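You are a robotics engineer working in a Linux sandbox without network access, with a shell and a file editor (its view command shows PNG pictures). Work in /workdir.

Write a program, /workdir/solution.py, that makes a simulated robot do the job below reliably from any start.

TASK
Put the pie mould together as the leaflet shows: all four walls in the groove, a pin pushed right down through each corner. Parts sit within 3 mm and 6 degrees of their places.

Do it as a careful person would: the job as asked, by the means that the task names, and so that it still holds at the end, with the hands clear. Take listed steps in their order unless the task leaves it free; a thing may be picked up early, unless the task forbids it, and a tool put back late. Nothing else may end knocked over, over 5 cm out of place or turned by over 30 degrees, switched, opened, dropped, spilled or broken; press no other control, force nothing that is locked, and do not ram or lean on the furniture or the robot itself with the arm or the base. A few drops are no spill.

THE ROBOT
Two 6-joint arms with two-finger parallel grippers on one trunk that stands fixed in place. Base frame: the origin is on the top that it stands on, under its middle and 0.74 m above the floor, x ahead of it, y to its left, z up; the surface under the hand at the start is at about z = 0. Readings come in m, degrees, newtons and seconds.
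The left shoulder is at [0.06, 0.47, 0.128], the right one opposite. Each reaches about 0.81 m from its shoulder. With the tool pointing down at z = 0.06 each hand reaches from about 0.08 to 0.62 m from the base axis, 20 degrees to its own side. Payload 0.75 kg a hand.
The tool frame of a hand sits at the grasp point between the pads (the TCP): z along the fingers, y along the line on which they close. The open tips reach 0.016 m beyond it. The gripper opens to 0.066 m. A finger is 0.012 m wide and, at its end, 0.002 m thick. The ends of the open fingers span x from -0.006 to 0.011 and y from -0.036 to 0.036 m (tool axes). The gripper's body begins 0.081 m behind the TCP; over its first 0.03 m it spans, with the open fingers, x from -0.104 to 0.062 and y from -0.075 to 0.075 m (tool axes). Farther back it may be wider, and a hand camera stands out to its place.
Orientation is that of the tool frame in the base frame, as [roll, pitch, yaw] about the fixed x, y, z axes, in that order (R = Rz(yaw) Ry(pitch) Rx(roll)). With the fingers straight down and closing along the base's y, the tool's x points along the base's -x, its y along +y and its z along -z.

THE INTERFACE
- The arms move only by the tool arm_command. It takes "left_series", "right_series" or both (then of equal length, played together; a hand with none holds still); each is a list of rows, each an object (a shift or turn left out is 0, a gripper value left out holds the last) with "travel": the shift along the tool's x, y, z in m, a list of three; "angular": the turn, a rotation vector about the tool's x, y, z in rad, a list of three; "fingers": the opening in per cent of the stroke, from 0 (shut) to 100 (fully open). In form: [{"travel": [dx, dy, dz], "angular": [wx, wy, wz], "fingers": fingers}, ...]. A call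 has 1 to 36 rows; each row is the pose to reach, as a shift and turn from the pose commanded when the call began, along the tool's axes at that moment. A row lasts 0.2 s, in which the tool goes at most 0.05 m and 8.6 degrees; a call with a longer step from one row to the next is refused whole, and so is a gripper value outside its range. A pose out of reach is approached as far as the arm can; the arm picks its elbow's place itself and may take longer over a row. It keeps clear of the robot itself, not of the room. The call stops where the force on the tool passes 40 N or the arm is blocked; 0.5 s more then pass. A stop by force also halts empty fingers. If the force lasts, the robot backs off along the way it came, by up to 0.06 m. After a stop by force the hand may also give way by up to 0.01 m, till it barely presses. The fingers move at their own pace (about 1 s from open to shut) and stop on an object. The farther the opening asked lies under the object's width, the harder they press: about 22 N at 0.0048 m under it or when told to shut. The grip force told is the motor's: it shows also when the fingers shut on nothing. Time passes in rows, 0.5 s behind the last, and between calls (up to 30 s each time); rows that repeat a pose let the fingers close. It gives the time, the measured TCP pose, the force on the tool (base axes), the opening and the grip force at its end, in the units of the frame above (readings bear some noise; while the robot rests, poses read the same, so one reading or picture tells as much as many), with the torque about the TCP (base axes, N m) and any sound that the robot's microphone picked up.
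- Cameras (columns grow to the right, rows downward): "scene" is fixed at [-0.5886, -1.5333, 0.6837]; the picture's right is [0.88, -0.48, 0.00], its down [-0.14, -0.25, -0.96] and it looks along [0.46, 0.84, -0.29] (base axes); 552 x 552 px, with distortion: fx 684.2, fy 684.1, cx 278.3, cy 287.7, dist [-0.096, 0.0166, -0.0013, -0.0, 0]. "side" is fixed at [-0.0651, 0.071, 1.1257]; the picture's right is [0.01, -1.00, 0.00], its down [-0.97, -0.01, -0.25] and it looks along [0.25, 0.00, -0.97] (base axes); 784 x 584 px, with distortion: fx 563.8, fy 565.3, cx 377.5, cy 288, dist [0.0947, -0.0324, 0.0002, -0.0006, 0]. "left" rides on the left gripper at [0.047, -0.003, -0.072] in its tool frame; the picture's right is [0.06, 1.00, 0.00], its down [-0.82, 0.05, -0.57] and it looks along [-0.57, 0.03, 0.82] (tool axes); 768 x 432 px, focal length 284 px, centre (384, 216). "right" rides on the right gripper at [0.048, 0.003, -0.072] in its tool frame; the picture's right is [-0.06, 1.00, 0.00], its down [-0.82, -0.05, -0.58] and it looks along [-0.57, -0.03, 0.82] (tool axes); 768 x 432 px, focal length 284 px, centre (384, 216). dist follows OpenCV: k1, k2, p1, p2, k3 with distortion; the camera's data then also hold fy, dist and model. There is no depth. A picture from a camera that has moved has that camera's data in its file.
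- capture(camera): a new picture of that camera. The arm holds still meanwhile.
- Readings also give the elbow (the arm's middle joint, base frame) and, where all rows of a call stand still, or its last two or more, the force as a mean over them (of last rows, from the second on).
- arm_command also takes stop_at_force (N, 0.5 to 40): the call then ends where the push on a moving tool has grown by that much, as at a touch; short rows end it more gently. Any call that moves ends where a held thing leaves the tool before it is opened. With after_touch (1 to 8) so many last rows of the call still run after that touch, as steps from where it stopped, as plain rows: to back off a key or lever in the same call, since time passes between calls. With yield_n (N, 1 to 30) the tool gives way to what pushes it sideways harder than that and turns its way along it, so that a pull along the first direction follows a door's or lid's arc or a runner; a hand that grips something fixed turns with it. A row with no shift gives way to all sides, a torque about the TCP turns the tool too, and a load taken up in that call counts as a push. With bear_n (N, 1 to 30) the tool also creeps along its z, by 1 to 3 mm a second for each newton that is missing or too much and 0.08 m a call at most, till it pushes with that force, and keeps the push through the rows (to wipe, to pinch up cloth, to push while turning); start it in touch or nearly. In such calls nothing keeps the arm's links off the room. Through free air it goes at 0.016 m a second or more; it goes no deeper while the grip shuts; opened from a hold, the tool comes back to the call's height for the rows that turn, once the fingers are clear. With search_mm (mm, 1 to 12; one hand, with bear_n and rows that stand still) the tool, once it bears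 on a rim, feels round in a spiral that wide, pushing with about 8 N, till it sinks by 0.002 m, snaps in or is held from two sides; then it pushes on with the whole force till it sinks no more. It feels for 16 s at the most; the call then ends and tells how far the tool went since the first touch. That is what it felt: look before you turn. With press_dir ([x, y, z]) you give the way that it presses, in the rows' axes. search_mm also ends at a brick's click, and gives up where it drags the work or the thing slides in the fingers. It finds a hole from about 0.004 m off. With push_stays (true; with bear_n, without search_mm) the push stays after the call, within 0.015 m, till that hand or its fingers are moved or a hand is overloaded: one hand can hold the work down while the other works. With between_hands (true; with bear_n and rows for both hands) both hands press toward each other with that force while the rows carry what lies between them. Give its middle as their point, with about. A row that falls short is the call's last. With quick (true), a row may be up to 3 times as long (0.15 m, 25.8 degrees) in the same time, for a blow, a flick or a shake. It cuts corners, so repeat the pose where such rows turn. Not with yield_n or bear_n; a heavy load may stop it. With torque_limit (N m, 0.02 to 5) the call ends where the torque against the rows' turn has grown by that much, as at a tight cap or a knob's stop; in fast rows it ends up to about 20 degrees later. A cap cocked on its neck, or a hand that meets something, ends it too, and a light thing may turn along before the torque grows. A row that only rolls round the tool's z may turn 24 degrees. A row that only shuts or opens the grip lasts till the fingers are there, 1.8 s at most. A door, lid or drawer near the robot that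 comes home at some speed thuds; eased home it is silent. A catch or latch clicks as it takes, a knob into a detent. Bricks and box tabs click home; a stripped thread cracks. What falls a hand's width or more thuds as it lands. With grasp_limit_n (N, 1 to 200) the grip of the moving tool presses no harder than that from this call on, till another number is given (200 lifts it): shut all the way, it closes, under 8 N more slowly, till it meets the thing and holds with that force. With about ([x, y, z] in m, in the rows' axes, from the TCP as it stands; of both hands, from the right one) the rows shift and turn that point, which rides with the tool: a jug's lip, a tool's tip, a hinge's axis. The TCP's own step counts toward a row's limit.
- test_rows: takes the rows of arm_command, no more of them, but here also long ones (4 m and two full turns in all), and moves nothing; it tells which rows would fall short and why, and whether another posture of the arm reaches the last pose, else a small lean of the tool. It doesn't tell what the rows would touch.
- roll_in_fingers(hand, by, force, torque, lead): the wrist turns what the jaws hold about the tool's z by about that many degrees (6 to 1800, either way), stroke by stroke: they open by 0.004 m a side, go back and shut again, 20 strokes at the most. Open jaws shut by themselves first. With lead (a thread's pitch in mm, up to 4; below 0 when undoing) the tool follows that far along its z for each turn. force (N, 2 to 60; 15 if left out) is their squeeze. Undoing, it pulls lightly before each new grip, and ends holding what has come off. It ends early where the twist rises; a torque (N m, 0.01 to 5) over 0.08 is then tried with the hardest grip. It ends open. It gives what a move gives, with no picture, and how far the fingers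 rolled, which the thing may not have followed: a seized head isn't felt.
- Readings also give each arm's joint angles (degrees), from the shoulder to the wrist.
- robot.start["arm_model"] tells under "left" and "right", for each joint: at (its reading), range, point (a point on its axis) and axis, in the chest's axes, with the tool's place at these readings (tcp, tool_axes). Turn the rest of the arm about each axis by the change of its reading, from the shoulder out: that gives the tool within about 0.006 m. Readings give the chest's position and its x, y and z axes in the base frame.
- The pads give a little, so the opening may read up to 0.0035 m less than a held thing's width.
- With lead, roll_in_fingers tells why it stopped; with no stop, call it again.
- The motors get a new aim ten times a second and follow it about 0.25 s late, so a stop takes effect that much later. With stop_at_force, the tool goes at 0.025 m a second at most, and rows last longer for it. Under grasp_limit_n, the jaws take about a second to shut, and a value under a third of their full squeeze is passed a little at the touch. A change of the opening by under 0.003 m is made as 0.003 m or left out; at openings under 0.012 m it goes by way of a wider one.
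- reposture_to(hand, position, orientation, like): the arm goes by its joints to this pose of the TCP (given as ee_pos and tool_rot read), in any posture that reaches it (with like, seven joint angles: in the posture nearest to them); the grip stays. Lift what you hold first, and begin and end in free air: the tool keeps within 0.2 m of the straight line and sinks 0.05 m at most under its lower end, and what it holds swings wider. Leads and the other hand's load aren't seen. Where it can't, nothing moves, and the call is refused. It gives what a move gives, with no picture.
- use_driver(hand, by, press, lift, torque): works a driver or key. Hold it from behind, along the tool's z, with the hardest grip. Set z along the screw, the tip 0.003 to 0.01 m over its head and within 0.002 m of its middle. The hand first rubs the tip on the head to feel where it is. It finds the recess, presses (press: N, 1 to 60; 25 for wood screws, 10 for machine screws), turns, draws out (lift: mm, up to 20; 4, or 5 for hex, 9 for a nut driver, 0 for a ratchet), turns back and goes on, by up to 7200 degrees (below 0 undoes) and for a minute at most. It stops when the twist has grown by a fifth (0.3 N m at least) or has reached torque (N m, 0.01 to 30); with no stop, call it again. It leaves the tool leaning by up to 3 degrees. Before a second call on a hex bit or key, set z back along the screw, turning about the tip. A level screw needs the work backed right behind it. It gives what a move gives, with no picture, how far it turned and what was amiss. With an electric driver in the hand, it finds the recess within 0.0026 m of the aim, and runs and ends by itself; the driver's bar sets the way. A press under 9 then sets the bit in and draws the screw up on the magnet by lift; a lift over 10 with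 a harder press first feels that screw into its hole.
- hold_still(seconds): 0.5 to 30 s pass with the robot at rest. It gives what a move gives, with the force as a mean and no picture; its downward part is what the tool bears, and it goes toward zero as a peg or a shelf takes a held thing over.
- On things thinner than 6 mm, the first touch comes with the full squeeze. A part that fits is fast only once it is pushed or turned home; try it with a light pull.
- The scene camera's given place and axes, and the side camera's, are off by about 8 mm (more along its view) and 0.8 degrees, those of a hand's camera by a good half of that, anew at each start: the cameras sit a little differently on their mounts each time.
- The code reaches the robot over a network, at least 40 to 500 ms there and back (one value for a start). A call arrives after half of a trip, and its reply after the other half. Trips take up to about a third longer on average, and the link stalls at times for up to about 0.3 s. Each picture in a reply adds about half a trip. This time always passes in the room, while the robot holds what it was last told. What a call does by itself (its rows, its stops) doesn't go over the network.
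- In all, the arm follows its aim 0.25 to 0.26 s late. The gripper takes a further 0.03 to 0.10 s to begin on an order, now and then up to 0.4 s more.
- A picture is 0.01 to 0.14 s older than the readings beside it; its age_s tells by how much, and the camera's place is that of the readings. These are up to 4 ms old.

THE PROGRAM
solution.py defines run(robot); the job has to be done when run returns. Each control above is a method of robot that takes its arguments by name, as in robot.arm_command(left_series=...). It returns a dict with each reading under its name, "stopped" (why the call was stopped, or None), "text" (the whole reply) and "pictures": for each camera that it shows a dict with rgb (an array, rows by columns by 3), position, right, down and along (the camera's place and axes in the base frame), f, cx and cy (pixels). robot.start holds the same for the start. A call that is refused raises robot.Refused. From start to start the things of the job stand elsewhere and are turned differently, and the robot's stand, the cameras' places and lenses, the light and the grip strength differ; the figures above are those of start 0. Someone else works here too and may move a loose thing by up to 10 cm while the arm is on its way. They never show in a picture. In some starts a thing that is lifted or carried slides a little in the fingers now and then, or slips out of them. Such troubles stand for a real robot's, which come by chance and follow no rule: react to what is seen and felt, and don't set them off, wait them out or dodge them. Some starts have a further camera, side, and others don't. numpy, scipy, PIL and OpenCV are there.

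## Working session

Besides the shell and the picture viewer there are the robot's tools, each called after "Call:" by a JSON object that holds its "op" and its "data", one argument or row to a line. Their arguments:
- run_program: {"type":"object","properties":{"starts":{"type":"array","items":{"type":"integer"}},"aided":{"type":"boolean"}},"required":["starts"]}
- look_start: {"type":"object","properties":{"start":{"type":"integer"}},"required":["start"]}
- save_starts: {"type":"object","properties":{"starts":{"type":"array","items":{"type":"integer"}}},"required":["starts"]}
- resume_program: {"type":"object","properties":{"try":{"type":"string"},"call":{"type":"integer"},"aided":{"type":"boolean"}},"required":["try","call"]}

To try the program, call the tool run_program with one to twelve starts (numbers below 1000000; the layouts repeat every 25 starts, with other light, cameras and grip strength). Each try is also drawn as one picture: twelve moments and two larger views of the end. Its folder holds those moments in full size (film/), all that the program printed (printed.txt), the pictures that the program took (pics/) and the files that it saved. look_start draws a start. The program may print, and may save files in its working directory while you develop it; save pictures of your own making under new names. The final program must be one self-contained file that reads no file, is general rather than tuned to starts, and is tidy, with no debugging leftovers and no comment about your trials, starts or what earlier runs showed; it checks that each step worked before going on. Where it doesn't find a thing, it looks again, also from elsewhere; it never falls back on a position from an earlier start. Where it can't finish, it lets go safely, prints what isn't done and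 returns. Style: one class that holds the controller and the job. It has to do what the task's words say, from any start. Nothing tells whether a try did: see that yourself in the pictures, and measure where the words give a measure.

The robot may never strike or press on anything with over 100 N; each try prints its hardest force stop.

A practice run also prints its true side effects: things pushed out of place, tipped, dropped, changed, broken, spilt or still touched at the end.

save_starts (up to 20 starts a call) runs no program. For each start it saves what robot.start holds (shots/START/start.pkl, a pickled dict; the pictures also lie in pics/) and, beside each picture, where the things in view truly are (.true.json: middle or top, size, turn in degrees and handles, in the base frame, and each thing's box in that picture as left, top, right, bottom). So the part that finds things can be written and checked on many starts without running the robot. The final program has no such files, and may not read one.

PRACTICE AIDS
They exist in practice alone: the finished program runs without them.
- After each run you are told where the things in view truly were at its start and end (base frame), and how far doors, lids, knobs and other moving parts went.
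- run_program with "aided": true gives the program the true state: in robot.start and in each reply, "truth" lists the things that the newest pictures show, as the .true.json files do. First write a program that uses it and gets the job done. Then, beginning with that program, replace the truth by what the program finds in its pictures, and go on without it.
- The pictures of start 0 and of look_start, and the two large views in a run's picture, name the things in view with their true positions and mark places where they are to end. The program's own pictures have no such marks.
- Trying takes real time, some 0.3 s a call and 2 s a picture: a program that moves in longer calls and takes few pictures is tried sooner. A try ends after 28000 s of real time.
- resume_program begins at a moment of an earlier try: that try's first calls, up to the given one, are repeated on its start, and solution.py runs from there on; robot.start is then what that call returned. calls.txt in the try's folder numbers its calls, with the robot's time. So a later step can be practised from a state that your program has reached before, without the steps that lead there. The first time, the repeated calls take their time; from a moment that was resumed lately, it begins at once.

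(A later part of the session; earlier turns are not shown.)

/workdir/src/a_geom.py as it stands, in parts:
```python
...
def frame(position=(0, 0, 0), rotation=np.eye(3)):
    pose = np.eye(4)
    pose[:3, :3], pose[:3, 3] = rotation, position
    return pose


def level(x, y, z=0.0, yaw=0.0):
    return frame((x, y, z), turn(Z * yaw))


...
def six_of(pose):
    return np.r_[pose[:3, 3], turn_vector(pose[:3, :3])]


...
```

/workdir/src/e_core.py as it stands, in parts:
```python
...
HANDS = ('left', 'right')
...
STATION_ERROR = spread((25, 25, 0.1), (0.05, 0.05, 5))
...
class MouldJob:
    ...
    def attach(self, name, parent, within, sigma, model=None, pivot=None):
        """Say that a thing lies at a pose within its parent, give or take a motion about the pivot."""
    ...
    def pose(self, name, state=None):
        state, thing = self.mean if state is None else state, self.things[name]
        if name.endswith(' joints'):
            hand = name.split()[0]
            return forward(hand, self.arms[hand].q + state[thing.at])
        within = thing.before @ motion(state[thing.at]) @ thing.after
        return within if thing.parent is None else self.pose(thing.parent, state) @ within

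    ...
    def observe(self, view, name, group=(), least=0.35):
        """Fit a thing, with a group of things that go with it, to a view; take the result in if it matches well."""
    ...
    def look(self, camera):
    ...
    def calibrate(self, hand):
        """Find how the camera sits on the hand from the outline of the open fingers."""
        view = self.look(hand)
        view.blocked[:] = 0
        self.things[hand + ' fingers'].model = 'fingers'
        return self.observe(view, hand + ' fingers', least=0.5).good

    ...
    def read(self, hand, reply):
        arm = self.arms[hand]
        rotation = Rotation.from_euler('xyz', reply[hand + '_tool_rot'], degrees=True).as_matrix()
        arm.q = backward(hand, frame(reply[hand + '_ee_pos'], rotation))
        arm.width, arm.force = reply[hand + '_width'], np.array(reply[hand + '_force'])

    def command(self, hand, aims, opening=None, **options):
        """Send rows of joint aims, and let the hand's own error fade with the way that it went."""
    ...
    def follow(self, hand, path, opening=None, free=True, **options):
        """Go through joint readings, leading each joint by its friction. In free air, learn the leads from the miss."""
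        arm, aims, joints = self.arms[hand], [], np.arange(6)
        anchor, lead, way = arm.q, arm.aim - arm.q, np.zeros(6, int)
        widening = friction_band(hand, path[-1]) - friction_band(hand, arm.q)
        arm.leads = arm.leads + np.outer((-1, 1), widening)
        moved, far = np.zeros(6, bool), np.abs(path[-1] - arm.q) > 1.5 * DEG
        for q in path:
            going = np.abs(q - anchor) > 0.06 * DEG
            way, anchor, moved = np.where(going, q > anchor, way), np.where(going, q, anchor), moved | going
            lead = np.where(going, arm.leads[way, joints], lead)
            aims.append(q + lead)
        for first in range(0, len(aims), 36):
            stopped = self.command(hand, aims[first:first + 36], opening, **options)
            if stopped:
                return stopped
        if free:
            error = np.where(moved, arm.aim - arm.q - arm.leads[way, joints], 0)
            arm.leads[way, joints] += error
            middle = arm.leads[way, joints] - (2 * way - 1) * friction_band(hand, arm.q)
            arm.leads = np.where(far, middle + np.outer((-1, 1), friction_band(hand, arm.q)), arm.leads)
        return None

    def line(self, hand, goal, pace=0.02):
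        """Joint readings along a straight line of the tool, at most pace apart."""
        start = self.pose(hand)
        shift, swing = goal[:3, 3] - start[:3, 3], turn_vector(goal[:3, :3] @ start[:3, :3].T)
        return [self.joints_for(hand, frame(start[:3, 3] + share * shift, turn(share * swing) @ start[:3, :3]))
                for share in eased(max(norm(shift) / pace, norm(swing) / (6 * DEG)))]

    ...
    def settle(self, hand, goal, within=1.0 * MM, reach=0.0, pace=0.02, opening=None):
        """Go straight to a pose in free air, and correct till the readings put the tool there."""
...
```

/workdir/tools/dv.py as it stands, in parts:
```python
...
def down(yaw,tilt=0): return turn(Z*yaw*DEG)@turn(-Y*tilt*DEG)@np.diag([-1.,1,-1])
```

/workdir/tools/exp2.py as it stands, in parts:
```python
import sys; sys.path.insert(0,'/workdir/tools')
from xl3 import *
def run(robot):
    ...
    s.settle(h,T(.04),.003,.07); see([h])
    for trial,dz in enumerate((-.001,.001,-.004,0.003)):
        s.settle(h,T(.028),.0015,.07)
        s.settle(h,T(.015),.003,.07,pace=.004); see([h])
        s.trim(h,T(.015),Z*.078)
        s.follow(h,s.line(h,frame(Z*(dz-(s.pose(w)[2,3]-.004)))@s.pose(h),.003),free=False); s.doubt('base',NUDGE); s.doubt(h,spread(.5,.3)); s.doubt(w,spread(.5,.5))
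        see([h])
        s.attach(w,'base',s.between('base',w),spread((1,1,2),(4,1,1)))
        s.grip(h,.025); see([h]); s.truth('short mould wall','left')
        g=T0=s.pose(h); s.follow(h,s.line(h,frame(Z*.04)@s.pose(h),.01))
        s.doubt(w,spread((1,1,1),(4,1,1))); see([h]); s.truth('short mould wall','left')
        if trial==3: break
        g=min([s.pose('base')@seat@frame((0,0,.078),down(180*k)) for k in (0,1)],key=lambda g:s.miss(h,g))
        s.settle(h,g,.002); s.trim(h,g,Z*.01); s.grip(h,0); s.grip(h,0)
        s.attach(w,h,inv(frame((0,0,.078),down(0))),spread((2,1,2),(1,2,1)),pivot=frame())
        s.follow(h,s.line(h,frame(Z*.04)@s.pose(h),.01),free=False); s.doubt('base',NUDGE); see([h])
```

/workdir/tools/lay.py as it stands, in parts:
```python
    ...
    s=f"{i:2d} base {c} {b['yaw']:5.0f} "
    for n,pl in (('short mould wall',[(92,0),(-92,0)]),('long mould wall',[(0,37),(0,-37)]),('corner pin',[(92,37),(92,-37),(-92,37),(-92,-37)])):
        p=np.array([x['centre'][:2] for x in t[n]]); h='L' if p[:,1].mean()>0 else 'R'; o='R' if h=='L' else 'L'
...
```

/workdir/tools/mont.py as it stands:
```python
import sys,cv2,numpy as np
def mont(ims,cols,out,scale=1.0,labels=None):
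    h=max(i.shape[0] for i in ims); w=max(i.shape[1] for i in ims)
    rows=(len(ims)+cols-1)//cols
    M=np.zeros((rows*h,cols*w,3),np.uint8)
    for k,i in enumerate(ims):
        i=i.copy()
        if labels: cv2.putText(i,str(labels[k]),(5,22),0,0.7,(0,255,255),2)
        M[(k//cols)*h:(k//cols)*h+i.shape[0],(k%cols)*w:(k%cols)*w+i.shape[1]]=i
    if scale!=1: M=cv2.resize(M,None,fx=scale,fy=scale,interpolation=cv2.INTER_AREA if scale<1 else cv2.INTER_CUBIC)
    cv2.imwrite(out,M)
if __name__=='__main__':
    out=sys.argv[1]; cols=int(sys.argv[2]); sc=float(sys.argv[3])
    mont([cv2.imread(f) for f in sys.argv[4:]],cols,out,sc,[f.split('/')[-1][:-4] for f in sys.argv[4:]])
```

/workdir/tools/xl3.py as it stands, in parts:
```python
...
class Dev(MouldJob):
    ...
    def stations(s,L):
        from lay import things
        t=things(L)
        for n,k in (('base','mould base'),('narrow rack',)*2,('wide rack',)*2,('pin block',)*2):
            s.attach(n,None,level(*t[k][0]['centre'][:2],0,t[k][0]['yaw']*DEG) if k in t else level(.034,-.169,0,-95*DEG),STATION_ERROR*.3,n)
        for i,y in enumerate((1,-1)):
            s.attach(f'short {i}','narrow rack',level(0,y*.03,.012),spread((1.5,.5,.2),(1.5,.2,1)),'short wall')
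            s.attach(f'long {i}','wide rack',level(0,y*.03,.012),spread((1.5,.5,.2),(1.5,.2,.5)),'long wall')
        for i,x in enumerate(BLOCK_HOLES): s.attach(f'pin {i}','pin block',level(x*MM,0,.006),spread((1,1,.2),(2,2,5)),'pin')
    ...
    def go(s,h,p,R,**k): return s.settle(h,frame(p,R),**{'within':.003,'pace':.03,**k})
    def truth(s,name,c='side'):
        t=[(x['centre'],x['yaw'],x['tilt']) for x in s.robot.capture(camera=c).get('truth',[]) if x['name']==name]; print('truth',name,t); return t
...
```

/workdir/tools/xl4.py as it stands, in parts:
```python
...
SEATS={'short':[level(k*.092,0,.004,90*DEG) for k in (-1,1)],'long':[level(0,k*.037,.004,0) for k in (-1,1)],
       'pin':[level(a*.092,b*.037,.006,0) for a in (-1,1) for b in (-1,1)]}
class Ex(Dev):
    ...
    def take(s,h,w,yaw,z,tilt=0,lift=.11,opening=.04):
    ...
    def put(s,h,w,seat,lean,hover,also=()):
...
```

```bash
cd /workdir; python - <<'E'
import re
p='src/e_core.py'; t=open(p).read()
t=t.replace("""        if free:
            error = np.where(moved, arm.aim - arm.q - arm.leads[way, joints], 0)
""","""        if free and np.abs(arm.q - path[-1]).max() < 3 * DEG:
            error = np.where(moved, arm.aim - arm.q - arm.leads[way, joints], 0)
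""")
open(p,'w').write(t)
E
cat > solution.py <<'E'
import sys; sys.path.insert(0,'/workdir/tools')
from xl4 import *
def run(robot):
    s=Ex(robot); h='right'
    for k in HANDS: s.calibrate(k)
    s.stations(0); print('base',mm(six_of(s.pose('base'))))
    s.go(h,[.25,-.33,.2],down(90))
    s.go(h,[.16,-.03,.17],down(90)); v=s.look(h); s.observe(v,'base')
    s.go(h,[.16,-.03,.12],down(45)); v=s.look(h); s.observe(v,'base')
    G=lambda z: s.pose('base')@frame((-.0,0,z),down(-90))
    s.settle(h,G(.07),.002); v=s.look(h); s.observe(v,'base')
    s.settle(h,G(.04),.002); 
    s.follow(h,s.line(h,G(.014+.015-.004),.003),free=False)
    goal=level(.2,-.04,0,40*DEG)@inv(s.pose('base'))
    g=goal@G(.014+.015-.004)
    s.follow(h,s.line(h,g,.006),free=False); s.truth('mould base')
    s.attach('base',None,level(.2,-.04,0,40*DEG),STATION_ERROR*.5)
    s.follow(h,s.line(h,frame(Z*.09)@s.pose(h),.02),free=False); v=s.look(h); s.observe(v,'base'); print('base',mm(six_of(s.pose('base'))))
    seats=sorted(SEATS['short'],key=lambda t:-(s.pose('base')@t)[1,3])
    for w,seat in zip(('short 1','short 0'),seats):
        s.go(h,[.25,-.33,.2],down(90))
        s.take(h,w,120,.078)
        s.go(h,[.2,-.15,.19],down(130))
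        out=1 if seat[0,3]>0 else -1
        s.put(h,w,seat,4*out,(.05,.018))
        s.go(h,[.2,-.15,.19],down(90))
    s.go(h,[.25,-.33,.2],down(90)); s.truth('short mould wall')
    h='left'
    seats=sorted(SEATS['long'],key=lambda t:-(s.pose('base')@t)[0,3])
    for w,seat in zip(('long 1','long 0'),seats):
        s.go(h,[.2,.28,.2],down(-90))
        s.take(h,w,-90,.078,lift=.10)
        s.go(h,[.17,.1,.19],down(-130))
        s.put(h,w,seat,0,(.075,.055),also=('short 0','short 1'))
    s.go(h,[.2,.28,.2],down(-90)); s.truth('short mould wall'); s.truth('long mould wall')
    print('.\n'*100)
E
```

```text
(no output)
```

Call:
{"op": "run_program", "data": {
  "starts": [0],
  "aided": true
}}

```text
start 0: the program crashed; ended at 192 s after 129 calls; force stops 0; side effects: pm side is still touched; picture: runs/013_start0/film.png
truly, at the start (base frame, m): mould base middle [0.159, 0.019, 0.007], turned 88.0 degrees; short mould wall middle [0.26, -0.29, 0.052], turned -61.0 degrees; long mould wall middle [0.132, 0.275, 0.052], turned -81.0 degrees; short mould wall middle [0.312, -0.261, 0.052], turned -61.0 degrees; long mould wall middle [0.191, 0.285, 0.052], turned -81.0 degrees; corner pin middle [0.042, -0.1, 0.058], turned -95.0 degrees; corner pin middle [0.035, -0.145, 0.058], turned -95.0 degrees; corner pin middle [0.031, -0.19, 0.058], turned -95.0 degrees; corner pin middle [0.027, -0.237, 0.058], turned -95.0 degrees; narrow rack middle [0.286, -0.276, 0.015], turned -61.0 degrees; wide rack middle [0.161, 0.28, 0.015], turned -81.0 degrees; leaflet middle [0.491, -0.119, 0.133], turned -94.0 degrees
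truly, at the end (base frame, m): mould base middle [0.159, 0.019, 0.007], turned 88.0 degrees; short mould wall middle [0.307, 0.051, 0.006], turned -51.0 degrees; long mould wall middle [0.244, -0.064, 0.087], turned -141.0 degrees; short mould wall middle [0.12, -0.138, 0.006], turned -47.0 degrees; long mould wall middle [0.191, 0.285, 0.052], turned -81.0 degrees; corner pin middle [0.042, -0.1, 0.058], turned -95.0 degrees; corner pin middle [0.035, -0.145, 0.058], turned -95.0 degrees; corner pin middle [0.031, -0.19, 0.058], turned -95.0 degrees; corner pin middle [0.027, -0.237, 0.058], turned -95.0 degrees; narrow rack middle [0.286, -0.276, 0.015], turned -61.0 degrees; leaflet middle [0.491, -0.119, 0.133], turned -94.0 degrees; pin block middle [0.034, -0.169, 0.018], turned -95.0 degrees; wide rack middle [0.161, 0.28, 0.015], turned -81.0 degrees
 f l 5 err [-0.8  0.4  2.  -0.1 -0.  -0.4] dq [-0.05 -2.75  5.1  -0.06 -2.49  0.29] [ 1.4 -2.7 -1. ] 0.0023 
  o30 l base m 0.05 n 143 |x| 0.6 d [ 0.3  -0.09  0.86 -0.08 -0.1   0.66] sd [4.63 0.5  1.82 0.77 0.91 0.66] 0.5s
  o30 l short 0 m 0.30 n 14 |x| 0.9 d [-1.6  -0.62  1.25 -0.76  0.02 -0.25] sd [1.29 4.25 4.2  2.94 0.92 2.05] 0.2s
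  o30 l short 1 m 0.00 n 0 |x| 0.0 d [-0. -0.  0. -0. -0. -0.] sd [7.05 4.96 5.31 1.4  0.98 2.1 ] 0.0s
  o30 l long 1 m 0.62 n 109 |x| 0.1 d [-0.05 -0.03  0.09 -0.03  0.04  0.  ] sd [1.46 0.71 1.16 0.51 0.74 0.05] 0.2s
REL long 1 [ 3.78 11.89 52.93 -0.06  0.06 -0.36]
    f l 3 err [ 0.3  4.4 -8.6  1.   0.4 -0.1] dq [ 0.18 -3.54  8.76 -0.07 -4.13  0.13] [-0.6  4.  -1.7] 0.0023 
    f l 3 err [ 1.8  1.4 -1.6 -0.  -0.   0. ] dq [ 0.22 -3.97  8.23 -0.05 -4.32 -0.  ] [ 2.4 -5.9 -1.3] 0.0023 
    f l 3 err [ 0.6  3.9 -5.9  0.6  0.3  0.1] dq [ 0.21 -4.42  9.96 -0.13 -4.87 -0.06] [-1.   5.7 -1.7] 0.0023 
    f l 3 err [ 1.4  1.4  9.6 -0.6 -0.1  0.1] dq [ 0.23 -3.02  4.12 -0.12 -1.72 -0.01] [-1.1  1.6 -1.6] 0.0023 
    f l 3 err [ 1.2  2.  -9.2  0.5  0.2 -0. ] dq [ 0.17 -4.05  9.89 -0.06 -5.35  0.  ] [ 0.6 -1.4 -0.3] 0.0023 
Traceback (most recent call last):
  File "solution.py", line 34, in run
    s.put(h,w,seat,0,(.075,.055),also=('short 0','short 1'))
    ~~~~~^^^^^^^^^^^^^^^^^^^^^^^^^^^^^^^^^^^^^^^^^^^^^^^^^^^
  File "/workdir/tools/xl4.py", line 34, in put
    s.follow(h,s.line(h,s.T(h,w,seat,up(-.003)),.003),free=False); s.doubt('base',NUDGE); s.doubt(h,spread(.5,.3)); s.doubt(w,spread(.5,.5))
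    ~~~~~~~~^^^^^^^^^^^^^^^^^^^^^^^^^^^^^^^^^^^^^^^^^^^^^^^^^^^^^
  File "/workdir/tools/xl3.py", line 14, in follow
    r=MouldJob.follow(s,hand,path,*a,**k); A=s.arms[hand]; P=forward(hand,A.q); G=forward(hand,path[-1])
  File "/workdir/src/e_core.py", line 151, in follow
    stopped = self.command(hand, aims[first:first + 36], opening, **options)
  File "/workdir/src/e_core.py", line 123, in command
    reply = self.robot.arm_command(**{hand + '_series': rows}, **options)
Refused: row 1 steps farther than a row can; nothing moved
```

```bash
cd /workdir; cat runs/013_start0/printed.txt | grep -v '^\.$' | grep -v '^    f .*\] 0.0661 $' | cut -c1-150 | awk '!/^    f/ || /\[[^]]*\] \[ *-?[0-9.]+ +-?[0-9.]+ +-?([4-9]|[1-9][0-9])\.[0-9 ]*\]/'
```

```text
  o1 l left fingers m 0.74 n 118 |x| 1.6 d [-9.58  1.03  7.33  0.14 -0.19  0.09] sd [0.1  0.08 0.17 0.2  0.24 0.19] 0.2s
  o2 r right fingers m 0.76 n 118 |x| 1.4 d [ 6.67  0.37 -7.89 -0.35 -0.01 -0.15] sd [0.06 0.06 0.11 0.15 0.17 0.11] 0.2s
base [159.  19.   0.   0.   0.  88.]
  o3 r base m 0.70 n 289 |x| 1.7 d [-1.59 14.12  8.51  3.14 -1.38 -0.24] sd [0.13 0.07 0.27 0.4  0.22 0.07] 0.3s
  o4 r base m 0.64 n 250 |x| 1.3 d [ 0.79  0.37 -0.84  0.82 -0.38  0.14] sd [0.11 0.07 0.3  0.39 0.21 0.09] 0.3s
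  o5 r base m 0.71 n 120 |x| 1.5 d [ 0.81  0.34  1.76  0.58  0.45 -0.02] sd [0.28 0.07 0.11 0.2  0.29 0.06] 0.3s
truth mould base [([0.159, 0.019, 0.007], 88.0, 0)]
  o6 r base m 0.03 n 227 |x| 1.5 d [ 7.18 18.87 -0.2   0.22 -0.18  0.04] sd [0.88 0.8  1.33 0.79 0.71 0.68] 0.3s
base [200. -40.   0.   0.   0.  40.]
  o7 r narrow rack m 0.70 n 262 |x| 1.1 d [ 3.86 -1.05  0.1  -0.81  0.16  0.48] sd [0.12 0.15 0.26 0.12 0.12 0.11] 0.5s
  o8 r narrow rack m 0.64 n 237 |x| 0.8 d [-0.4  -0.28 -0.63 -0.17  0.12  0.11] sd [0.1  0.12 0.16 0.1  0.11 0.09] 0.5s
  o8 r short 1 m 0.64 n 89 |x| 0.2 d [-0.11 -0.01  0.02 -0.    0.03  0.09] sd [0.23 0.26 0.25 0.21 0.19 0.17] 0.1s
  o9 r narrow rack m 0.56 n 228 |x| 0.9 d [-0.85 -0.08 -0.25 -0.06  0.06  0.06] sd [0.07 0.09 0.1  0.07 0.08 0.07] 0.4s
  o9 r short 1 m 0.53 n 90 |x| 0.5 d [-0.09 -0.03  0.09 -0.02  0.07  0.01] sd [0.19 0.2  0.19 0.15 0.15 0.11] 0.1s
width 0.0022
held [ 0.4   0.84  0.33 -0.01 -0.01  0.19]
  o10 r short 1 m 0.48 n 61 |x| 0.6 d [ 0.58  0.19  1.07  0.13 -0.03 -0.1 ] sd [0.25 0.35 0.35 0.26 0.22 0.16] 0.4s
  o11 r base m 0.11 n 224 |x| 0.4 d [-3.66 -0.41  0.37  0.12  0.02  0.5 ] sd [0.23 0.3  0.71 0.69 0.45 0.3 ] 0.5s
  o11 r short 1 m 0.49 n 63 |x| 0.3 d [-0.    0.03 -0.07  0.04  0.03  0.02] sd [0.2  0.25 0.33 0.18 0.16 0.12] 0.1s
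REL short 1 [-0.92 -0.17 50.71 -0.02 -0.09 -0.07]
  o12 r base m 0.10 n 203 |x| 0.8 d [-6.03  2.96 -1.09 -0.09 -0.29 -0.36] sd [0.19 0.36 0.73 0.69 0.45 0.35] 0.4s
  o12 r short 1 m 0.47 n 63 |x| 0.3 d [ 0.02  0.05 -0.04  0.04 -0.   -0.02] sd [0.16 0.2  0.28 0.15 0.13 0.1 ] 0.1s
REL short 1 [-0.26 -0.17 17.86  0.04  0.    0.1 ]
  o13 r base m 0.12 n 142 |x| 1.1 d [ -8.06 -12.11  -0.05  -0.28   0.1   -0.34] sd [0.2  1.07 2.13 0.78 0.76 0.41] 0.3s
  o13 r short 1 m 0.52 n 63 |x| 0.1 d [-0.    0.03  0.04  0.04 -0.01  0.03] sd [0.24 0.29 0.38 0.22 0.2  0.15] 0.1s
REL short 1 [ 0.6   0.55 -2.33  0.2  -0.01  0.14]
  o14 r base m 0.08 n 127 |x| 0.5 d [ 0.01 -0.61 -1.2  -0.03 -0.32  0.6 ] sd [0.38 0.4  0.79 0.82 0.42 0.34] 0.4s
  o14 r short 1 m 0.60 n 62 |x| 0.4 d [-0.02 -0.03  0.14 -0.01  0.02  0.01] sd [0.17 0.22 0.28 0.16 0.15 0.11] 0.1s
REL short 1 [-1.64 -1.34 -2.38  3.96  0.17 -0.11]
  o15 r base m 0.10 n 222 |x| 0.7 d [ 5.85  1.83 -0.93 -0.07 -0.17 -1.14] sd [0.2  0.4  0.79 0.75 0.48 0.36] 0.4s
  o15 r short 1 m 0.35 n 46 |x| 2.2 d [30.11  9.3   0.27 -0.03 -0.01 -0.08] sd [1.1  0.95 2.18 0.7  0.71 0.48] 0.1s
REL short 1 [-1.79 -1.37 -2.45  4.05  0.12 -0.06]
  o16 r narrow rack m 0.73 n 216 |x| 1.3 d [-0.25 -1.26 -1.46 -0.52  0.15  0.21] sd [0.11 0.12 0.33 0.1  0.15 0.12] 0.4s
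  o17 r narrow rack m 0.68 n 202 |x| 0.7 d [-0.26 -0.33 -0.43 -0.09 -0.01  0.11] sd [0.1  0.09 0.22 0.08 0.12 0.11] 0.3s
  o17 r short 0 m 0.62 n 91 |x| 0.6 d [-0.07  0.08  0.17  0.05  0.06  0.04] sd [0.24 0.26 0.28 0.21 0.2  0.17] 0.1s
  o18 r narrow rack m 0.60 n 183 |x| 1.4 d [-0.34 -0.34 -0.87 -0.27  0.08  0.08] sd [0.1  0.08 0.16 0.06 0.09 0.1 ] 0.3s
  o18 r short 0 m 0.46 n 89 |x| 0.7 d [-0.07  0.01  0.19  0.    0.06  0.01] sd [0.22 0.2  0.25 0.15 0.16 0.12] 0.1s
width 0.0022
held [ 1.44 -0.14  1.05 -0.01  0.26 -0.36]
  o19 r short 0 m 0.48 n 58 |x| 0.9 d [-0.    0.15  1.75  0.11 -0.12 -0.02] sd [0.32 0.4  0.36 0.3  0.26 0.17] 0.2s
  o20 r base m 0.03 n 211 |x| 2.1 d [ 5.55 -4.55  0.89 -0.26 -0.62  1.24] sd [0.59 0.79 1.76 0.72 0.69 0.46] 0.4s
  o20 r short 0 m 0.50 n 59 |x| 0.4 d [-0.    0.   -0.08  0.01  0.03 -0.01] sd [0.23 0.29 0.31 0.22 0.18 0.12] 0.1s
REL short 0 [-0.71 -0.99 49.92  0.07  0.03 -0.13]
  o21 r base m 0.03 n 193 |x| 0.4 d [-1.19  0.06 -0.56  0.04  0.23  0.05] sd [0.61 0.64 0.72 0.69 0.43 0.69] 0.4s
  o21 r short 0 m 0.58 n 60 |x| 0.2 d [-0.01  0.04 -0.05  0.02  0.01 -0.01] sd [0.18 0.23 0.27 0.17 0.15 0.1 ] 0.1s
REL short 0 [-0.4   0.25 16.85  0.05 -0.1   0.24]
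    f r 10 err [ 1.4  0.7  4.   0.2 -0.1  0.3] dq [-0.15 -0.33 -0.4  -0.08  0.53 -0.42] [-0.4 -2.4  7.2] 0.0022 
  o22 r base m 0.02 n 117 |x| 1.1 d [ 2.49 -1.47  1.73  0.02 -0.72  0.48] sd [0.98 0.6  0.83 0.82 0.47 0.55] 0.6s
  o22 r short 0 m 0.55 n 66 |x| 1.3 d [-0.6  -0.44 -0.24 -0.41  0.24  0.33] sd [0.36 0.28 0.26 0.21 0.42 0.14] 0.1s
REL short 0 [ 0.21 -1.16  0.77  0.21 -0.31  0.65]
  o23 r base m 0.04 n 157 |x| 0.8 d [-0.13  0.67 -1.5   0.13  0.54  0.54] sd [0.85 0.81 0.86 0.77 0.44 1.03] 0.5s
  o23 r short 0 m 0.52 n 64 |x| 1.2 d [-0.21 -0.07  0.02  0.    0.02 -0.06] sd [0.33 0.23 0.2  0.17 0.41 0.11] 0.1s
REL short 0 [ 0.13 -1.59  0.35 -4.39 -0.16 -0.01]
  o24 r base m 0.05 n 229 |x| 2.1 d [ -2.66 -10.9   -0.64  -0.56   0.22   0.92] sd [0.4  0.46 0.77 0.77 0.43 0.35] 0.4s
  o24 r short 0 m 0.16 n 83 |x| 0.9 d [ 2.06 -0.91 -0.05  2.73 -0.17 -0.58] sd [0.97 0.65 1.39 0.51 0.65 0.37] 0.2s
REL short 0 [ 0.13 -1.59  0.35 -4.39 -0.16 -0.01]
truth short mould wall [([0.307, 0.051, 0.006], -51.0, 90), ([0.12, -0.138, 0.006], -47.0, 90)]
  o25 l wide rack m 0.72 n 250 |x| 1.5 d [ 8.9   8.78  2.96  2.85 -0.86 -0.92] sd [0.49 0.15 0.4  0.11 0.38 0.08] 0.5s
  o26 l wide rack m 0.72 n 234 |x| 0.5 d [-0.2   0.21 -0.5  -0.04  0.08  0.07] sd [0.44 0.11 0.23 0.09 0.27 0.07] 0.4s
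  o26 l long 1 m 0.67 n 103 |x| 0.3 d [ 0.39  0.02  0.03  0.01 -0.02 -0.  ] sd [0.69 0.5  0.32 0.36 0.34 0.08] 0.1s
  o27 l wide rack m 0.69 n 218 |x| 0.5 d [-0.46  0.37 -0.    0.08 -0.01 -0.05] sd [0.44 0.1  0.15 0.07 0.19 0.06] 0.4s
  o27 l long 1 m 0.64 n 105 |x| 0.3 d [ 0.05  0.03  0.04  0.02 -0.04 -0.02] sd [0.68 0.47 0.26 0.34 0.27 0.06] 0.2s
width 0.0023
held [ 0.95 -0.02  0.   -0.03  0.15 -0.17]
  o28 l long 1 m 0.60 n 110 |x| 0.3 d [-0.08  0.18  0.21  0.17 -0.19  0.05] sd [1.7  0.92 1.37 0.66 0.9  0.07] 0.3s
  o29 l base m 0.18 n 167 |x| 2.3 d [-10.62  19.65   6.07   0.9   -0.19   0.06] sd [10.11  0.2   1.12  0.83  0.78  0.24] 0.4s
  o29 l short 0 m 0.48 n 13 |x| 0.6 d [-3.66  2.59 -0.73 -0.61  0.44 -0.44] sd [1.09 4.81 4.44 3.69 0.87 2.08] 0.2s
  o29 l short 1 m 0.00 n 0 |x| 0.0 d [ 0.  0.  0. -0. -0. -0.] sd [6.99 4.62 5.18 1.36 0.89 2.06] 0.0s
  o29 l long 1 m 0.63 n 111 |x| 0.3 d [-0.13  0.09  0.15  0.03  0.06  0.01] sd [1.56 0.79 1.26 0.56 0.81 0.06] 0.2s
REL long 1 [ 5.9  15.73 77.91 -1.16  0.49  0.07]
  o30 l base m 0.05 n 143 |x| 0.6 d [ 0.3  -0.09  0.86 -0.08 -0.1   0.66] sd [4.63 0.5  1.82 0.77 0.91 0.66] 0.5s
  o30 l short 0 m 0.30 n 14 |x| 0.9 d [-1.6  -0.62  1.25 -0.76  0.02 -0.25] sd [1.29 4.25 4.2  2.94 0.92 2.05] 0.2s
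  o30 l short 1 m 0.00 n 0 |x| 0.0 d [-0. -0.  0. -0. -0. -0.] sd [7.05 4.96 5.31 1.4  0.98 2.1 ] 0.0s
  o30 l long 1 m 0.62 n 109 |x| 0.1 d [-0.05 -0.03  0.09 -0.03  0.04  0.  ] sd [1.46 0.71 1.16 0.51 0.74 0.05] 0.2s
REL long 1 [ 3.78 11.89 52.93 -0.06  0.06 -0.36]
Traceback (most recent call last):
  File "solution.py", line 34, in run
    s.put(h,w,seat,0,(.075,.055),also=('short 0','short 1'))
    ~~~~~^^^^^^^^^^^^^^^^^^^^^^^^^^^^^^^^^^^^^^^^^^^^^^^^^^^
  File "/workdir/tools/xl4.py", line 34, in put
    s.follow(h,s.line(h,s.T(h,w,seat,up(-.003)),.003),free=False); s.doubt('base',NUDGE); s.doubt(h,spread(.5,.3)); s.doubt(w,spread(.5,.5))
    ~~~~~~~~^^^^^^^^^^^^^^^^^^^^^^^^^^^^^^^^^^^^^^^^^^^^^^^^^^^^^
  File "/workdir/tools/xl3.py", line 14, in follow
    r=MouldJob.follow(s,hand,path,*a,**k); A=s.arms[hand]; P=forward(hand,A.q); G=forward(hand,path[-1])
  File "/workdir/src/e_core.py", line 151, in follow
    stopped = self.command(hand, aims[first:first + 36], opening, **options)
  File "/workdir/src/e_core.py", line 123, in command
    reply = self.robot.arm_command(**{hand + '_series': rows}, **options)
Refused: row 1 steps farther than a row can; nothing moved
```

```bash
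cd /workdir; sed -n 3,22p runs/013_start0/printed.txt | cut -c1-160; cat runs/005_start0/solution.py; cd tools;  python mont.py /tmp/m.png 2 0.62 ../runs/013_start0/o005.jpg ../runs/013_start0/o027.jpg ../runs/013_start0/o028.jpg ../runs/013_start0/o029.jpg
```

```text
base [159.  19.   0.   0.   0.  88.]
    f r 18 err [-0.4 -1.  -1.4 -0.6 -0.1 -0.3] dq [ 0.49  0.12  0.18 -0.54 -0.01  0.84] [2.6 1.6 0.9] 0.0661 
    f r 13 err [ 3.6 -5.1 -8.5 -1.2 -0.1  0.2] dq [-0.37  0.46  0.94 -0.38 -0.26 -0.53] [-1.  -3.7 -1.7] 0.0661 
    f r 3 err [ 0.2  0.8 -0.2 -0.2 -0.2  0.2] dq [ 0.15  0.33 -0.46 -0.24  0.28 -0.03] [ 0.3  1.2 -1. ] 0.0661 
  o3 r base m 0.70 n 289 |x| 1.7 d [-1.59 14.12  8.51  3.14 -1.38 -0.24] sd [0.13 0.07 0.27 0.4  0.22 0.07] 0.3s
    f r 10 err [ 0.7  3.1 -1.5  0.2 -0.1 -0.1] dq [ 0.02  0.47 -0.42 -0.03 -0.27  0.12] [0.4 1.  0.2] 0.0661 
    f r 3 err [ 0.2  0.3  0.2  0.2  0.1 -0.2] dq [-0.1  -0.06  0.05  0.13 -0.12  0.07] [ 1.1  3.2 -0.9] 0.0661 
  o4 r base m 0.64 n 250 |x| 1.3 d [ 0.79  0.37 -0.84  0.82 -0.38  0.14] sd [0.11 0.07 0.3  0.39 0.21 0.09] 0.3s
    f r 10 err [ 2.1 -0.3  0.8  0.1  0.1 -0.1] dq [-0.3  -0.1   0.01  0.1   0.02 -0.21] [-1.5 -3.2 -0.9] 0.0661 
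    f r 3 err [-0.3  0.8  1.3  0.   0.  -0. ] dq [ 0.03  0.06 -0.35  0.03  0.28  0.07] [-0.8 -3.7 -0.2] 0.0661 
  o5 r base m 0.71 n 120 |x| 1.5 d [ 0.81  0.34  1.76  0.58  0.45 -0.02] sd [0.28 0.07 0.11 0.2  0.29 0.06] 0.3s
    f r 4 err [ 2.7  0.4  1.3  0.2 -0.2 -0.4] dq [-0.22 -0.09 -0.11 -0.15  0.    0.24] [0.4 0.2 0.7] 0.0661 
    f r 3 err [ 0.8 -0.5 -1.8 -0.1 -0.  -0.1] dq [-0.08  0.1   0.18 -0.04 -0.24 -0.  ] [-0.1 -1.2  0.9] 0.0661 
    f r 3 err [ 0.1  1.4  1.1  0.   0.2 -0.1] dq [-0.08  0.19 -0.54  0.18  0.35 -0.03] [-0.6 -0.9 -2.4] 0.0661 
    f r 8 err [-1.2  1.6  3.8  0.4 -0.1  0.2] dq [ 0.18 -0.34 -0.17 -0.02  0.16 -0.04] [-0.1 -0.4  8.5] 0.0661 
    f r 14 err [-0.5  4.4  3.7  0.5 -0.  -0.2] dq [ 0.16 -0.01 -0.77  0.14  0.32  0.28] [0.6 4.1 1. ] 0.0661 
truth mould base [([0.159, 0.019, 0.007], 88.0, 0)]
    f r 7 err [ 2.  -1.7 -1.2 -0.2  0.  -0.7] dq [-0.26  0.03  0.19 -0.08 -0.02  0.43] [-0.2 -0.3 -1.4] 0.0661 
  o6 r base m 0.03 n 227 |x| 1.5 d [ 7.18 18.87 -0.2   0.22 -0.18  0.04] sd [0.88 0.8  1.33 0.79 0.71 0.68] 0.3s
base [200. -40.   0.   0.   0.  40.]
import sys; sys.path.insert(0,'/workdir/tools')
from xlib import *
def run(robot):
    x=X(robot)
    # short wall at .26,-.29 normal 29deg ; 
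    x.go('right',[0.25,-0.32,0.2],down(29))
    for yaw,tilt,d,up in [(29,20,.17,15),(29,40,.16,15),(45,45,.16,15),(70,35,.17,15),(119,35,.2,15),(100,0,.16,15)]:
        x.look('right',[0.26,-0.29,0.05],yaw,tilt,d,up)
        x.rel('right',[0,0,0.03])
    x.go('right',[0.2,-0.25,0.22],down(120))
    x.go('right',[0.15,-0.2,0.2],down(175))
    for yaw,tilt,d,up in [(175,20,.16,10),(175,45,.15,10),(150,45,.15,10),(130,30,.15,10)]:
        x.look('right',[0.033,-0.167,0.07],yaw,tilt,d,up)
    x.go('right',[0.15,-0.2,0.2],down(120))
    for yaw,tilt,d,up in [(90,-10,.15,20),(90,20,.125,20),(90,35,.125,20),(130,25,.125,20),(110,0,.115,15),(110,-20,.115,15)]:
        x.look('right',[0.16,-0.07,0.012],yaw,tilt,d,up)
    x.go('right',[0.2,-0.15,0.2],down(90))
    for yaw,tilt,d,up in [(90,-10,.25,20),(100,10,.25,20),(130,-10,.22,20)]:
        x.look('right',[0.16,0.02,0.012],yaw,tilt,d,up)
    x.go('right',[0.2,-0.15,0.2],down(90))
    x.go('left',[0.3,0.3,0.2],down(-90))
    x.go('left',[0.3,0.3,0.2],down(-171))
    for yaw,tilt,d,up in [(-171,10,.2,15),(-171,30,.17,15),(-171,45,.16,15),(-140,30,.2,15)]:
        x.look('left',[0.191,0.285,0.05],yaw,tilt,d,up)
    x.go('left',[0.2,0.2,0.22],down(-90))
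    x.go('left',[0.2,0.05,0.13],down(-90),fingers=0,hold=5); x.cap('left')
    x.look('right',[0.2,0.05,0.13],90,45,0.2,15)
    x.go('left',[0.2,0.05,0.13],down(0),fingers=50,hold=5); x.cap('left'); x.cap('right')
    x.save()
```

View /tmp/m.png

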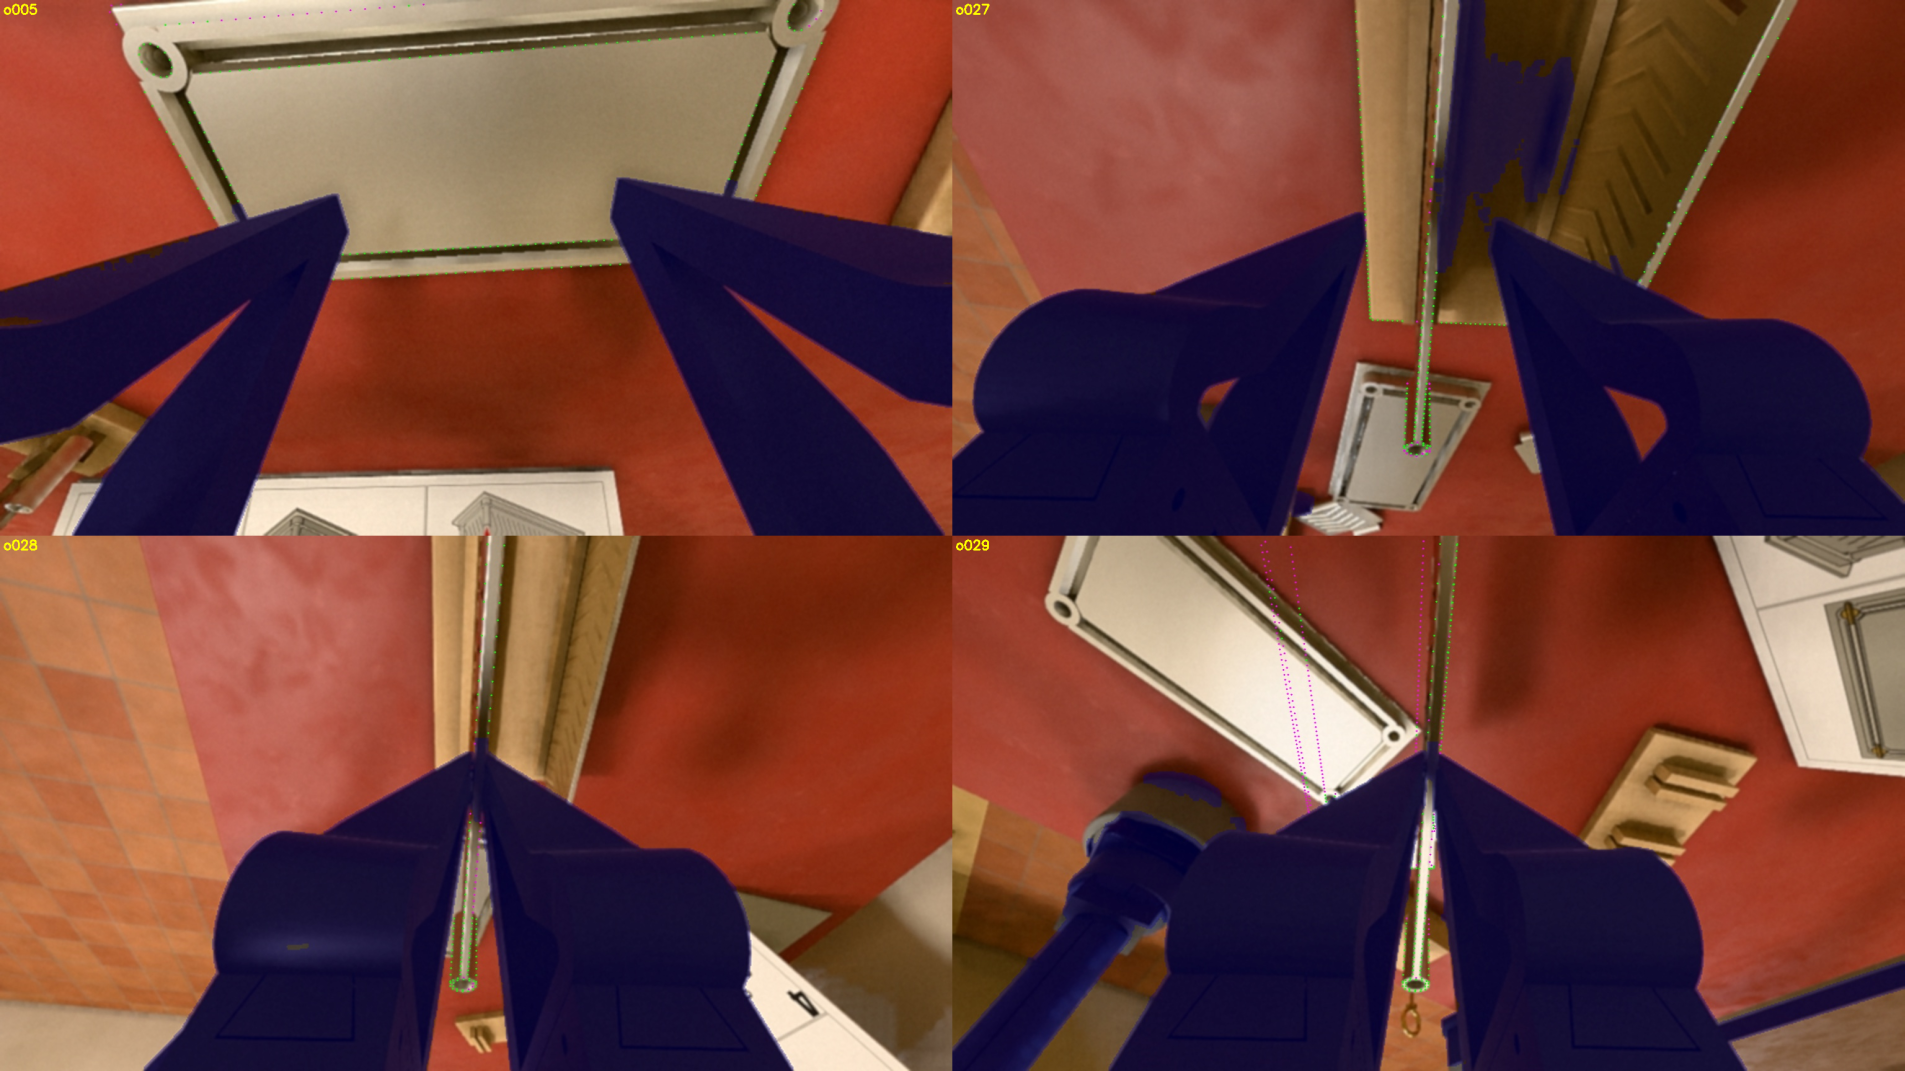

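```bash
cd /workdir; cat runs/006_start0/solution.py | tail -30; cat > solution.py <<'E'
import sys; sys.path.insert(0,'/workdir/tools')
from xl4 import *
def run(robot):
    s=Ex(robot); h='right'
    for k in HANDS: s.calibrate(k)
    s.stations(0); print('base',mm(six_of(s.pose('base'))))
    s.go(h,[.25,-.33,.2],down(90))
    s.go(h,[.16,-.03,.17],down(90)); v=s.look(h); s.observe(v,'base')
    s.go(h,[.16,-.03,.12],down(45)); v=s.look(h); s.observe(v,'base')
    G=lambda z: s.pose('base')@frame((-.0,0,z),down(-90))
    for op,n,tgt in ((.066,8,level(.175,-.0,0,73*DEG)),(.03,8,level(.19,-.02,0,58*DEG)),(0.,5,level(.205,-.04,0,45*DEG))):
        s.settle(h,G(.07),.003,opening=op); v=s.look(h); s.observe(v,'base')
        s.settle(h,G(.04),.003); 
        s.follow(h,s.line(h,G(.014+.015-.002),.003),free=False)
        s.command(h,[s.arms[h].aim]*5,bear_n=n); print('force',s.arms[h].force,mm(six_of(s.pose(h))))
        goal=tgt@inv(s.pose('base')); g=goal@s.pose(h)
        s.follow(h,s.line(h,g,.004),free=False,bear_n=n); t=s.truth('mould base')[0]
        s.attach('base',None,level(*t[0][:2],0,t[1]*DEG),STATION_ERROR*.2)
        s.arms[h].aim=s.arms[h].q
        s.follow(h,s.line(h,frame(Z*.09)@s.pose(h),.02),free=False); v=s.look(h); s.observe(v,'base'); print('base',mm(six_of(s.pose('base'))))
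E
```

```text
def run(robot):
    x=D(robot); h='right'
    x.go(h,[0.25,-0.25,0.22],down(90))
    x.go(h,[0.2,-0.02,0.14],down(90),it=2)
    P0=x.pose(h)
    def show(t): Q=x.pose(h); print(t,mm(np.r_[Q[:3,3]-P0[:3,3],turn_vector(Q[:3,:3]@P0[:3,:3].T)]),x.last[h+'_force'])
    for ax in (X,Y,Z):
        for s in (1,-1):
            o=[]
            for i in range(8):
                x.rel(h,ax*s*.001); o.append((x.pose(h)[:3,3]-P0[:3,3])*1000)
            print(ax*s,np.array(o).T.round(1).tolist())
    show('after')
    for k in range(3):
        x.rel(h,np.array([1,1,1])*.01*(-1)**k);x.rel(h,-np.array([1,1,1])*.01*(-1)**k); show('back')
        rows=[dict(travel=[a*.004*(-1)**i]*3,angular=[a*.02*(-1)**i]*3) for i,a in enumerate(np.linspace(1,0,10))]
        x.call('arm_command',right_series=rows); show('dither')
    x.go(h,[0.16,-0.08,0.14],down(88),it=2)
    B=x.loc(h,'base',level(.159,.019,0,88*DEG))
    G=lambda a,b,c: B@frame((a,b,c),down(0))
    x.mv(h,G(-.06,0,.06),fingers=0)
    B=x.loc(h,'base',B,(3,1))
    x.mv(h,G(-.06,0,.035))
    x.cap(h);x.cap('scene')
    r=x.rel(h,-Z*.025,stop_at_force=4,step=.003); print(r['text']); show('touch'); print(mm(six_of(inv(B)@x.pose(h))))
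    x.rel(h,-Z*.004); show('press')
    for i in range(4):
        x.rel(h,-Y*.02,step=.005); show('drag'); x.truth('mould base')
    x.rel(h,Z*.08)
    x.save()
```

Call:
{"op": "run_program", "data": {
  "starts": [0],
  "aided": true
}}

```text
start 0: the program ran to its end; ended at 60 s after 41 calls; force stops 0; side effects: none; picture: runs/014_start0/film.png
truly, at the start (base frame, m): mould base middle [0.159, 0.019, 0.007], turned 88.0 degrees; short mould wall middle [0.26, -0.29, 0.052], turned -61.0 degrees; long mould wall middle [0.132, 0.275, 0.052], turned -81.0 degrees; short mould wall middle [0.312, -0.261, 0.052], turned -61.0 degrees; long mould wall middle [0.191, 0.285, 0.052], turned -81.0 degrees; corner pin middle [0.042, -0.1, 0.058], turned -95.0 degrees; corner pin middle [0.035, -0.145, 0.058], turned -95.0 degrees; corner pin middle [0.031, -0.19, 0.058], turned -95.0 degrees; corner pin middle [0.027, -0.237, 0.058], turned -95.0 degrees; narrow rack middle [0.286, -0.276, 0.015], turned -61.0 degrees; wide rack middle [0.161, 0.28, 0.015], turned -81.0 degrees; leaflet middle [0.491, -0.119, 0.133], turned -94.0 degrees
truly, at the end (base frame, m): mould base middle [0.177, 0.001, 0.007], turned 84.0 degrees; short mould wall middle [0.26, -0.29, 0.052], turned -61.0 degrees; long mould wall middle [0.132, 0.275, 0.052], turned -81.0 degrees; short mould wall middle [0.312, -0.261, 0.052], turned -61.0 degrees; long mould wall middle [0.191, 0.285, 0.052], turned -81.0 degrees; corner pin middle [0.042, -0.1, 0.058], turned -95.0 degrees; corner pin middle [0.035, -0.145, 0.058], turned -95.0 degrees; corner pin middle [0.031, -0.19, 0.058], turned -95.0 degrees; corner pin middle [0.027, -0.237, 0.058], turned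 -95.0 degrees; pin block middle [0.034, -0.169, 0.018], turned -95.0 degrees; narrow rack middle [0.286, -0.276, 0.015], turned -61.0 degrees; leaflet middle [0.491, -0.119, 0.133], turned -94.0 degrees; wide rack middle [0.161, 0.28, 0.015], turned -81.0 degrees
0661 
  o6 r base m 0.59 n 236 |x| 1.6 d [-3.72 -3.2   0.28  0.98  0.3   0.42] sd [0.24 0.08 0.15 0.31 0.25 0.09] 0.3s
base [161.23  17.25   0.     0.     0.    88.26]
    f r 5 err [ 0.4 -7.5 -2.5 -1.2  1.1 -0.7] dq [-0.67  0.04  0.51  0.76  0.87 -0.11] [ 0.  -1.4  0.9] 0.0301 
    f r 3 err [-4.1 -0.4 -1.7 -0.   0.9 -0. ] dq [-0.05  0.11  0.22  0.92 -0.05 -0.26] [ 0.2 -0.3 -1.8] 0.0301 
    f r 3 err [ 0.6  2.   1.2  0.3 -0.1  0. ] dq [-0.01  0.07 -0.36 -0.   -0.01 -0.05] [ 1.2  1.2 -0.6] 0.0301 
  o7 r base m 0.75 n 104 |x| 1.3 d [ 0.48  1.32  0.03 -0.3  -0.08 -0.01] sd [0.34 0.07 0.11 0.22 0.35 0.06] 0.4s
    f r 4 err [ 0.3  3.6  1.1  0.6  0.  -0.1] dq [-0.01  0.09 -0.38  0.15 -0.26 -0.02] [0.4 1.2 1.3] 0.0301 
    f r 3 err [-0.3 -1.1 -1.1 -0.2 -0.1 -0.1] dq [ 0.09 -0.01  0.23 -0.16 -0.09  0.25] [ 1.1  4.5 -0.5] 0.0301 
    f r 7 err [ 6.5 -1.   2.   0.2  0.  -0.3] dq [-0.79 -0.29  0.1   0.08 -0.01 -0.52] [-0.8  0.9  0.2] 0.0301 
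force [ 0.9 -2.2 11. ] [167.31  16.26  28.62   3.06 179.92   0.46]
    f r 15 err [-5.2 15.4  0.9  2.9 -0.1  0.2] dq [ 0.71 -0.06  0.08  0.99 -2.78 -0.11] [-2.2  6.2  9.9] 0.0293 
truth mould base [([0.164, 0.011, 0.007], 88.0, 0)]
    f r 7 err [14.1 -7.2 -2.7 -0.8 -0.4 -1.8] dq [-1.49  0.09  0.3  -0.7   0.23  0.46] [ 0.2 -1.  -1.3] 0.0301 
  o8 r base m 0.66 n 166 |x| 0.9 d [-3.88 -1.71 -0.95 -0.06  0.17  0.5 ] sd [0.26 0.16 0.64 0.34 0.39 0.13] 0.3s
base [164.99   8.78  -0.     0.     0.    88.23]
    f r 8 err [ 5.2 -5.1 -1.8 -0.5 -0.3 -0.3] dq [-0.52 -0.25  0.77 -0.39 -0.1  -0.09] [-0.8 -3.1 -0.2] 0.0 
    f r 3 err [ 2.  -0.7 -1.5 -0.1 -0.5  0.3] dq [ 0.04  0.01  0.26 -0.5  -0.31 -0.15] [-0.4 -3.7 -0.2] 0.0 
  o9 r base m 0.73 n 121 |x| 1.3 d [1.63 0.69 0.71 0.18 0.17 0.05] sd [0.19 0.07 0.09 0.2  0.18 0.06] 0.3s
    f r 4 err [-1.  -0.  -0.3  0.1  0.   0.1] dq [ 0.09 -0.14  0.32  0.05 -0.31 -0.06] [-0.4  0.2  0.6] 0.0 
    f r 7 err [-0.4  0.5  1.5  0.  -0.   0.1] dq [ 0.07 -0.08 -0.17 -0.02  0.2   0.03] [-0.6 -0.1  7.3] 0.0 
force [-1.3 -0.9  3.4] [164.06  10.31  28.48   2.94 179.95   0.04]
    f r 19 err [-6.1 12.2 -0.2  1.9 -0.3  0.4] dq [ 1.05  0.13 -0.11  0.42 -1.93  0.28] [-1.1  5.7  4.4] 0.0 
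truth mould base [([0.177, 0.001, 0.007], 84.0, 0)]
    f r 7 err [12.2  0.8  5.6  0.5 -0.2 -1.4] dq [-1.35  0.1  -1.22 -0.08  0.57  0.07] [-0.1  0.1 -1. ] 0.0 
  o10 r base m 0.68 n 179 |x| 0.6 d [-2.   -1.2  -0.72 -0.11  0.12  0.15] sd [0.25 0.13 0.57 0.34 0.37 0.12] 0.3s
base [177.6   -0.23  -0.     0.     0.    84.07]
```

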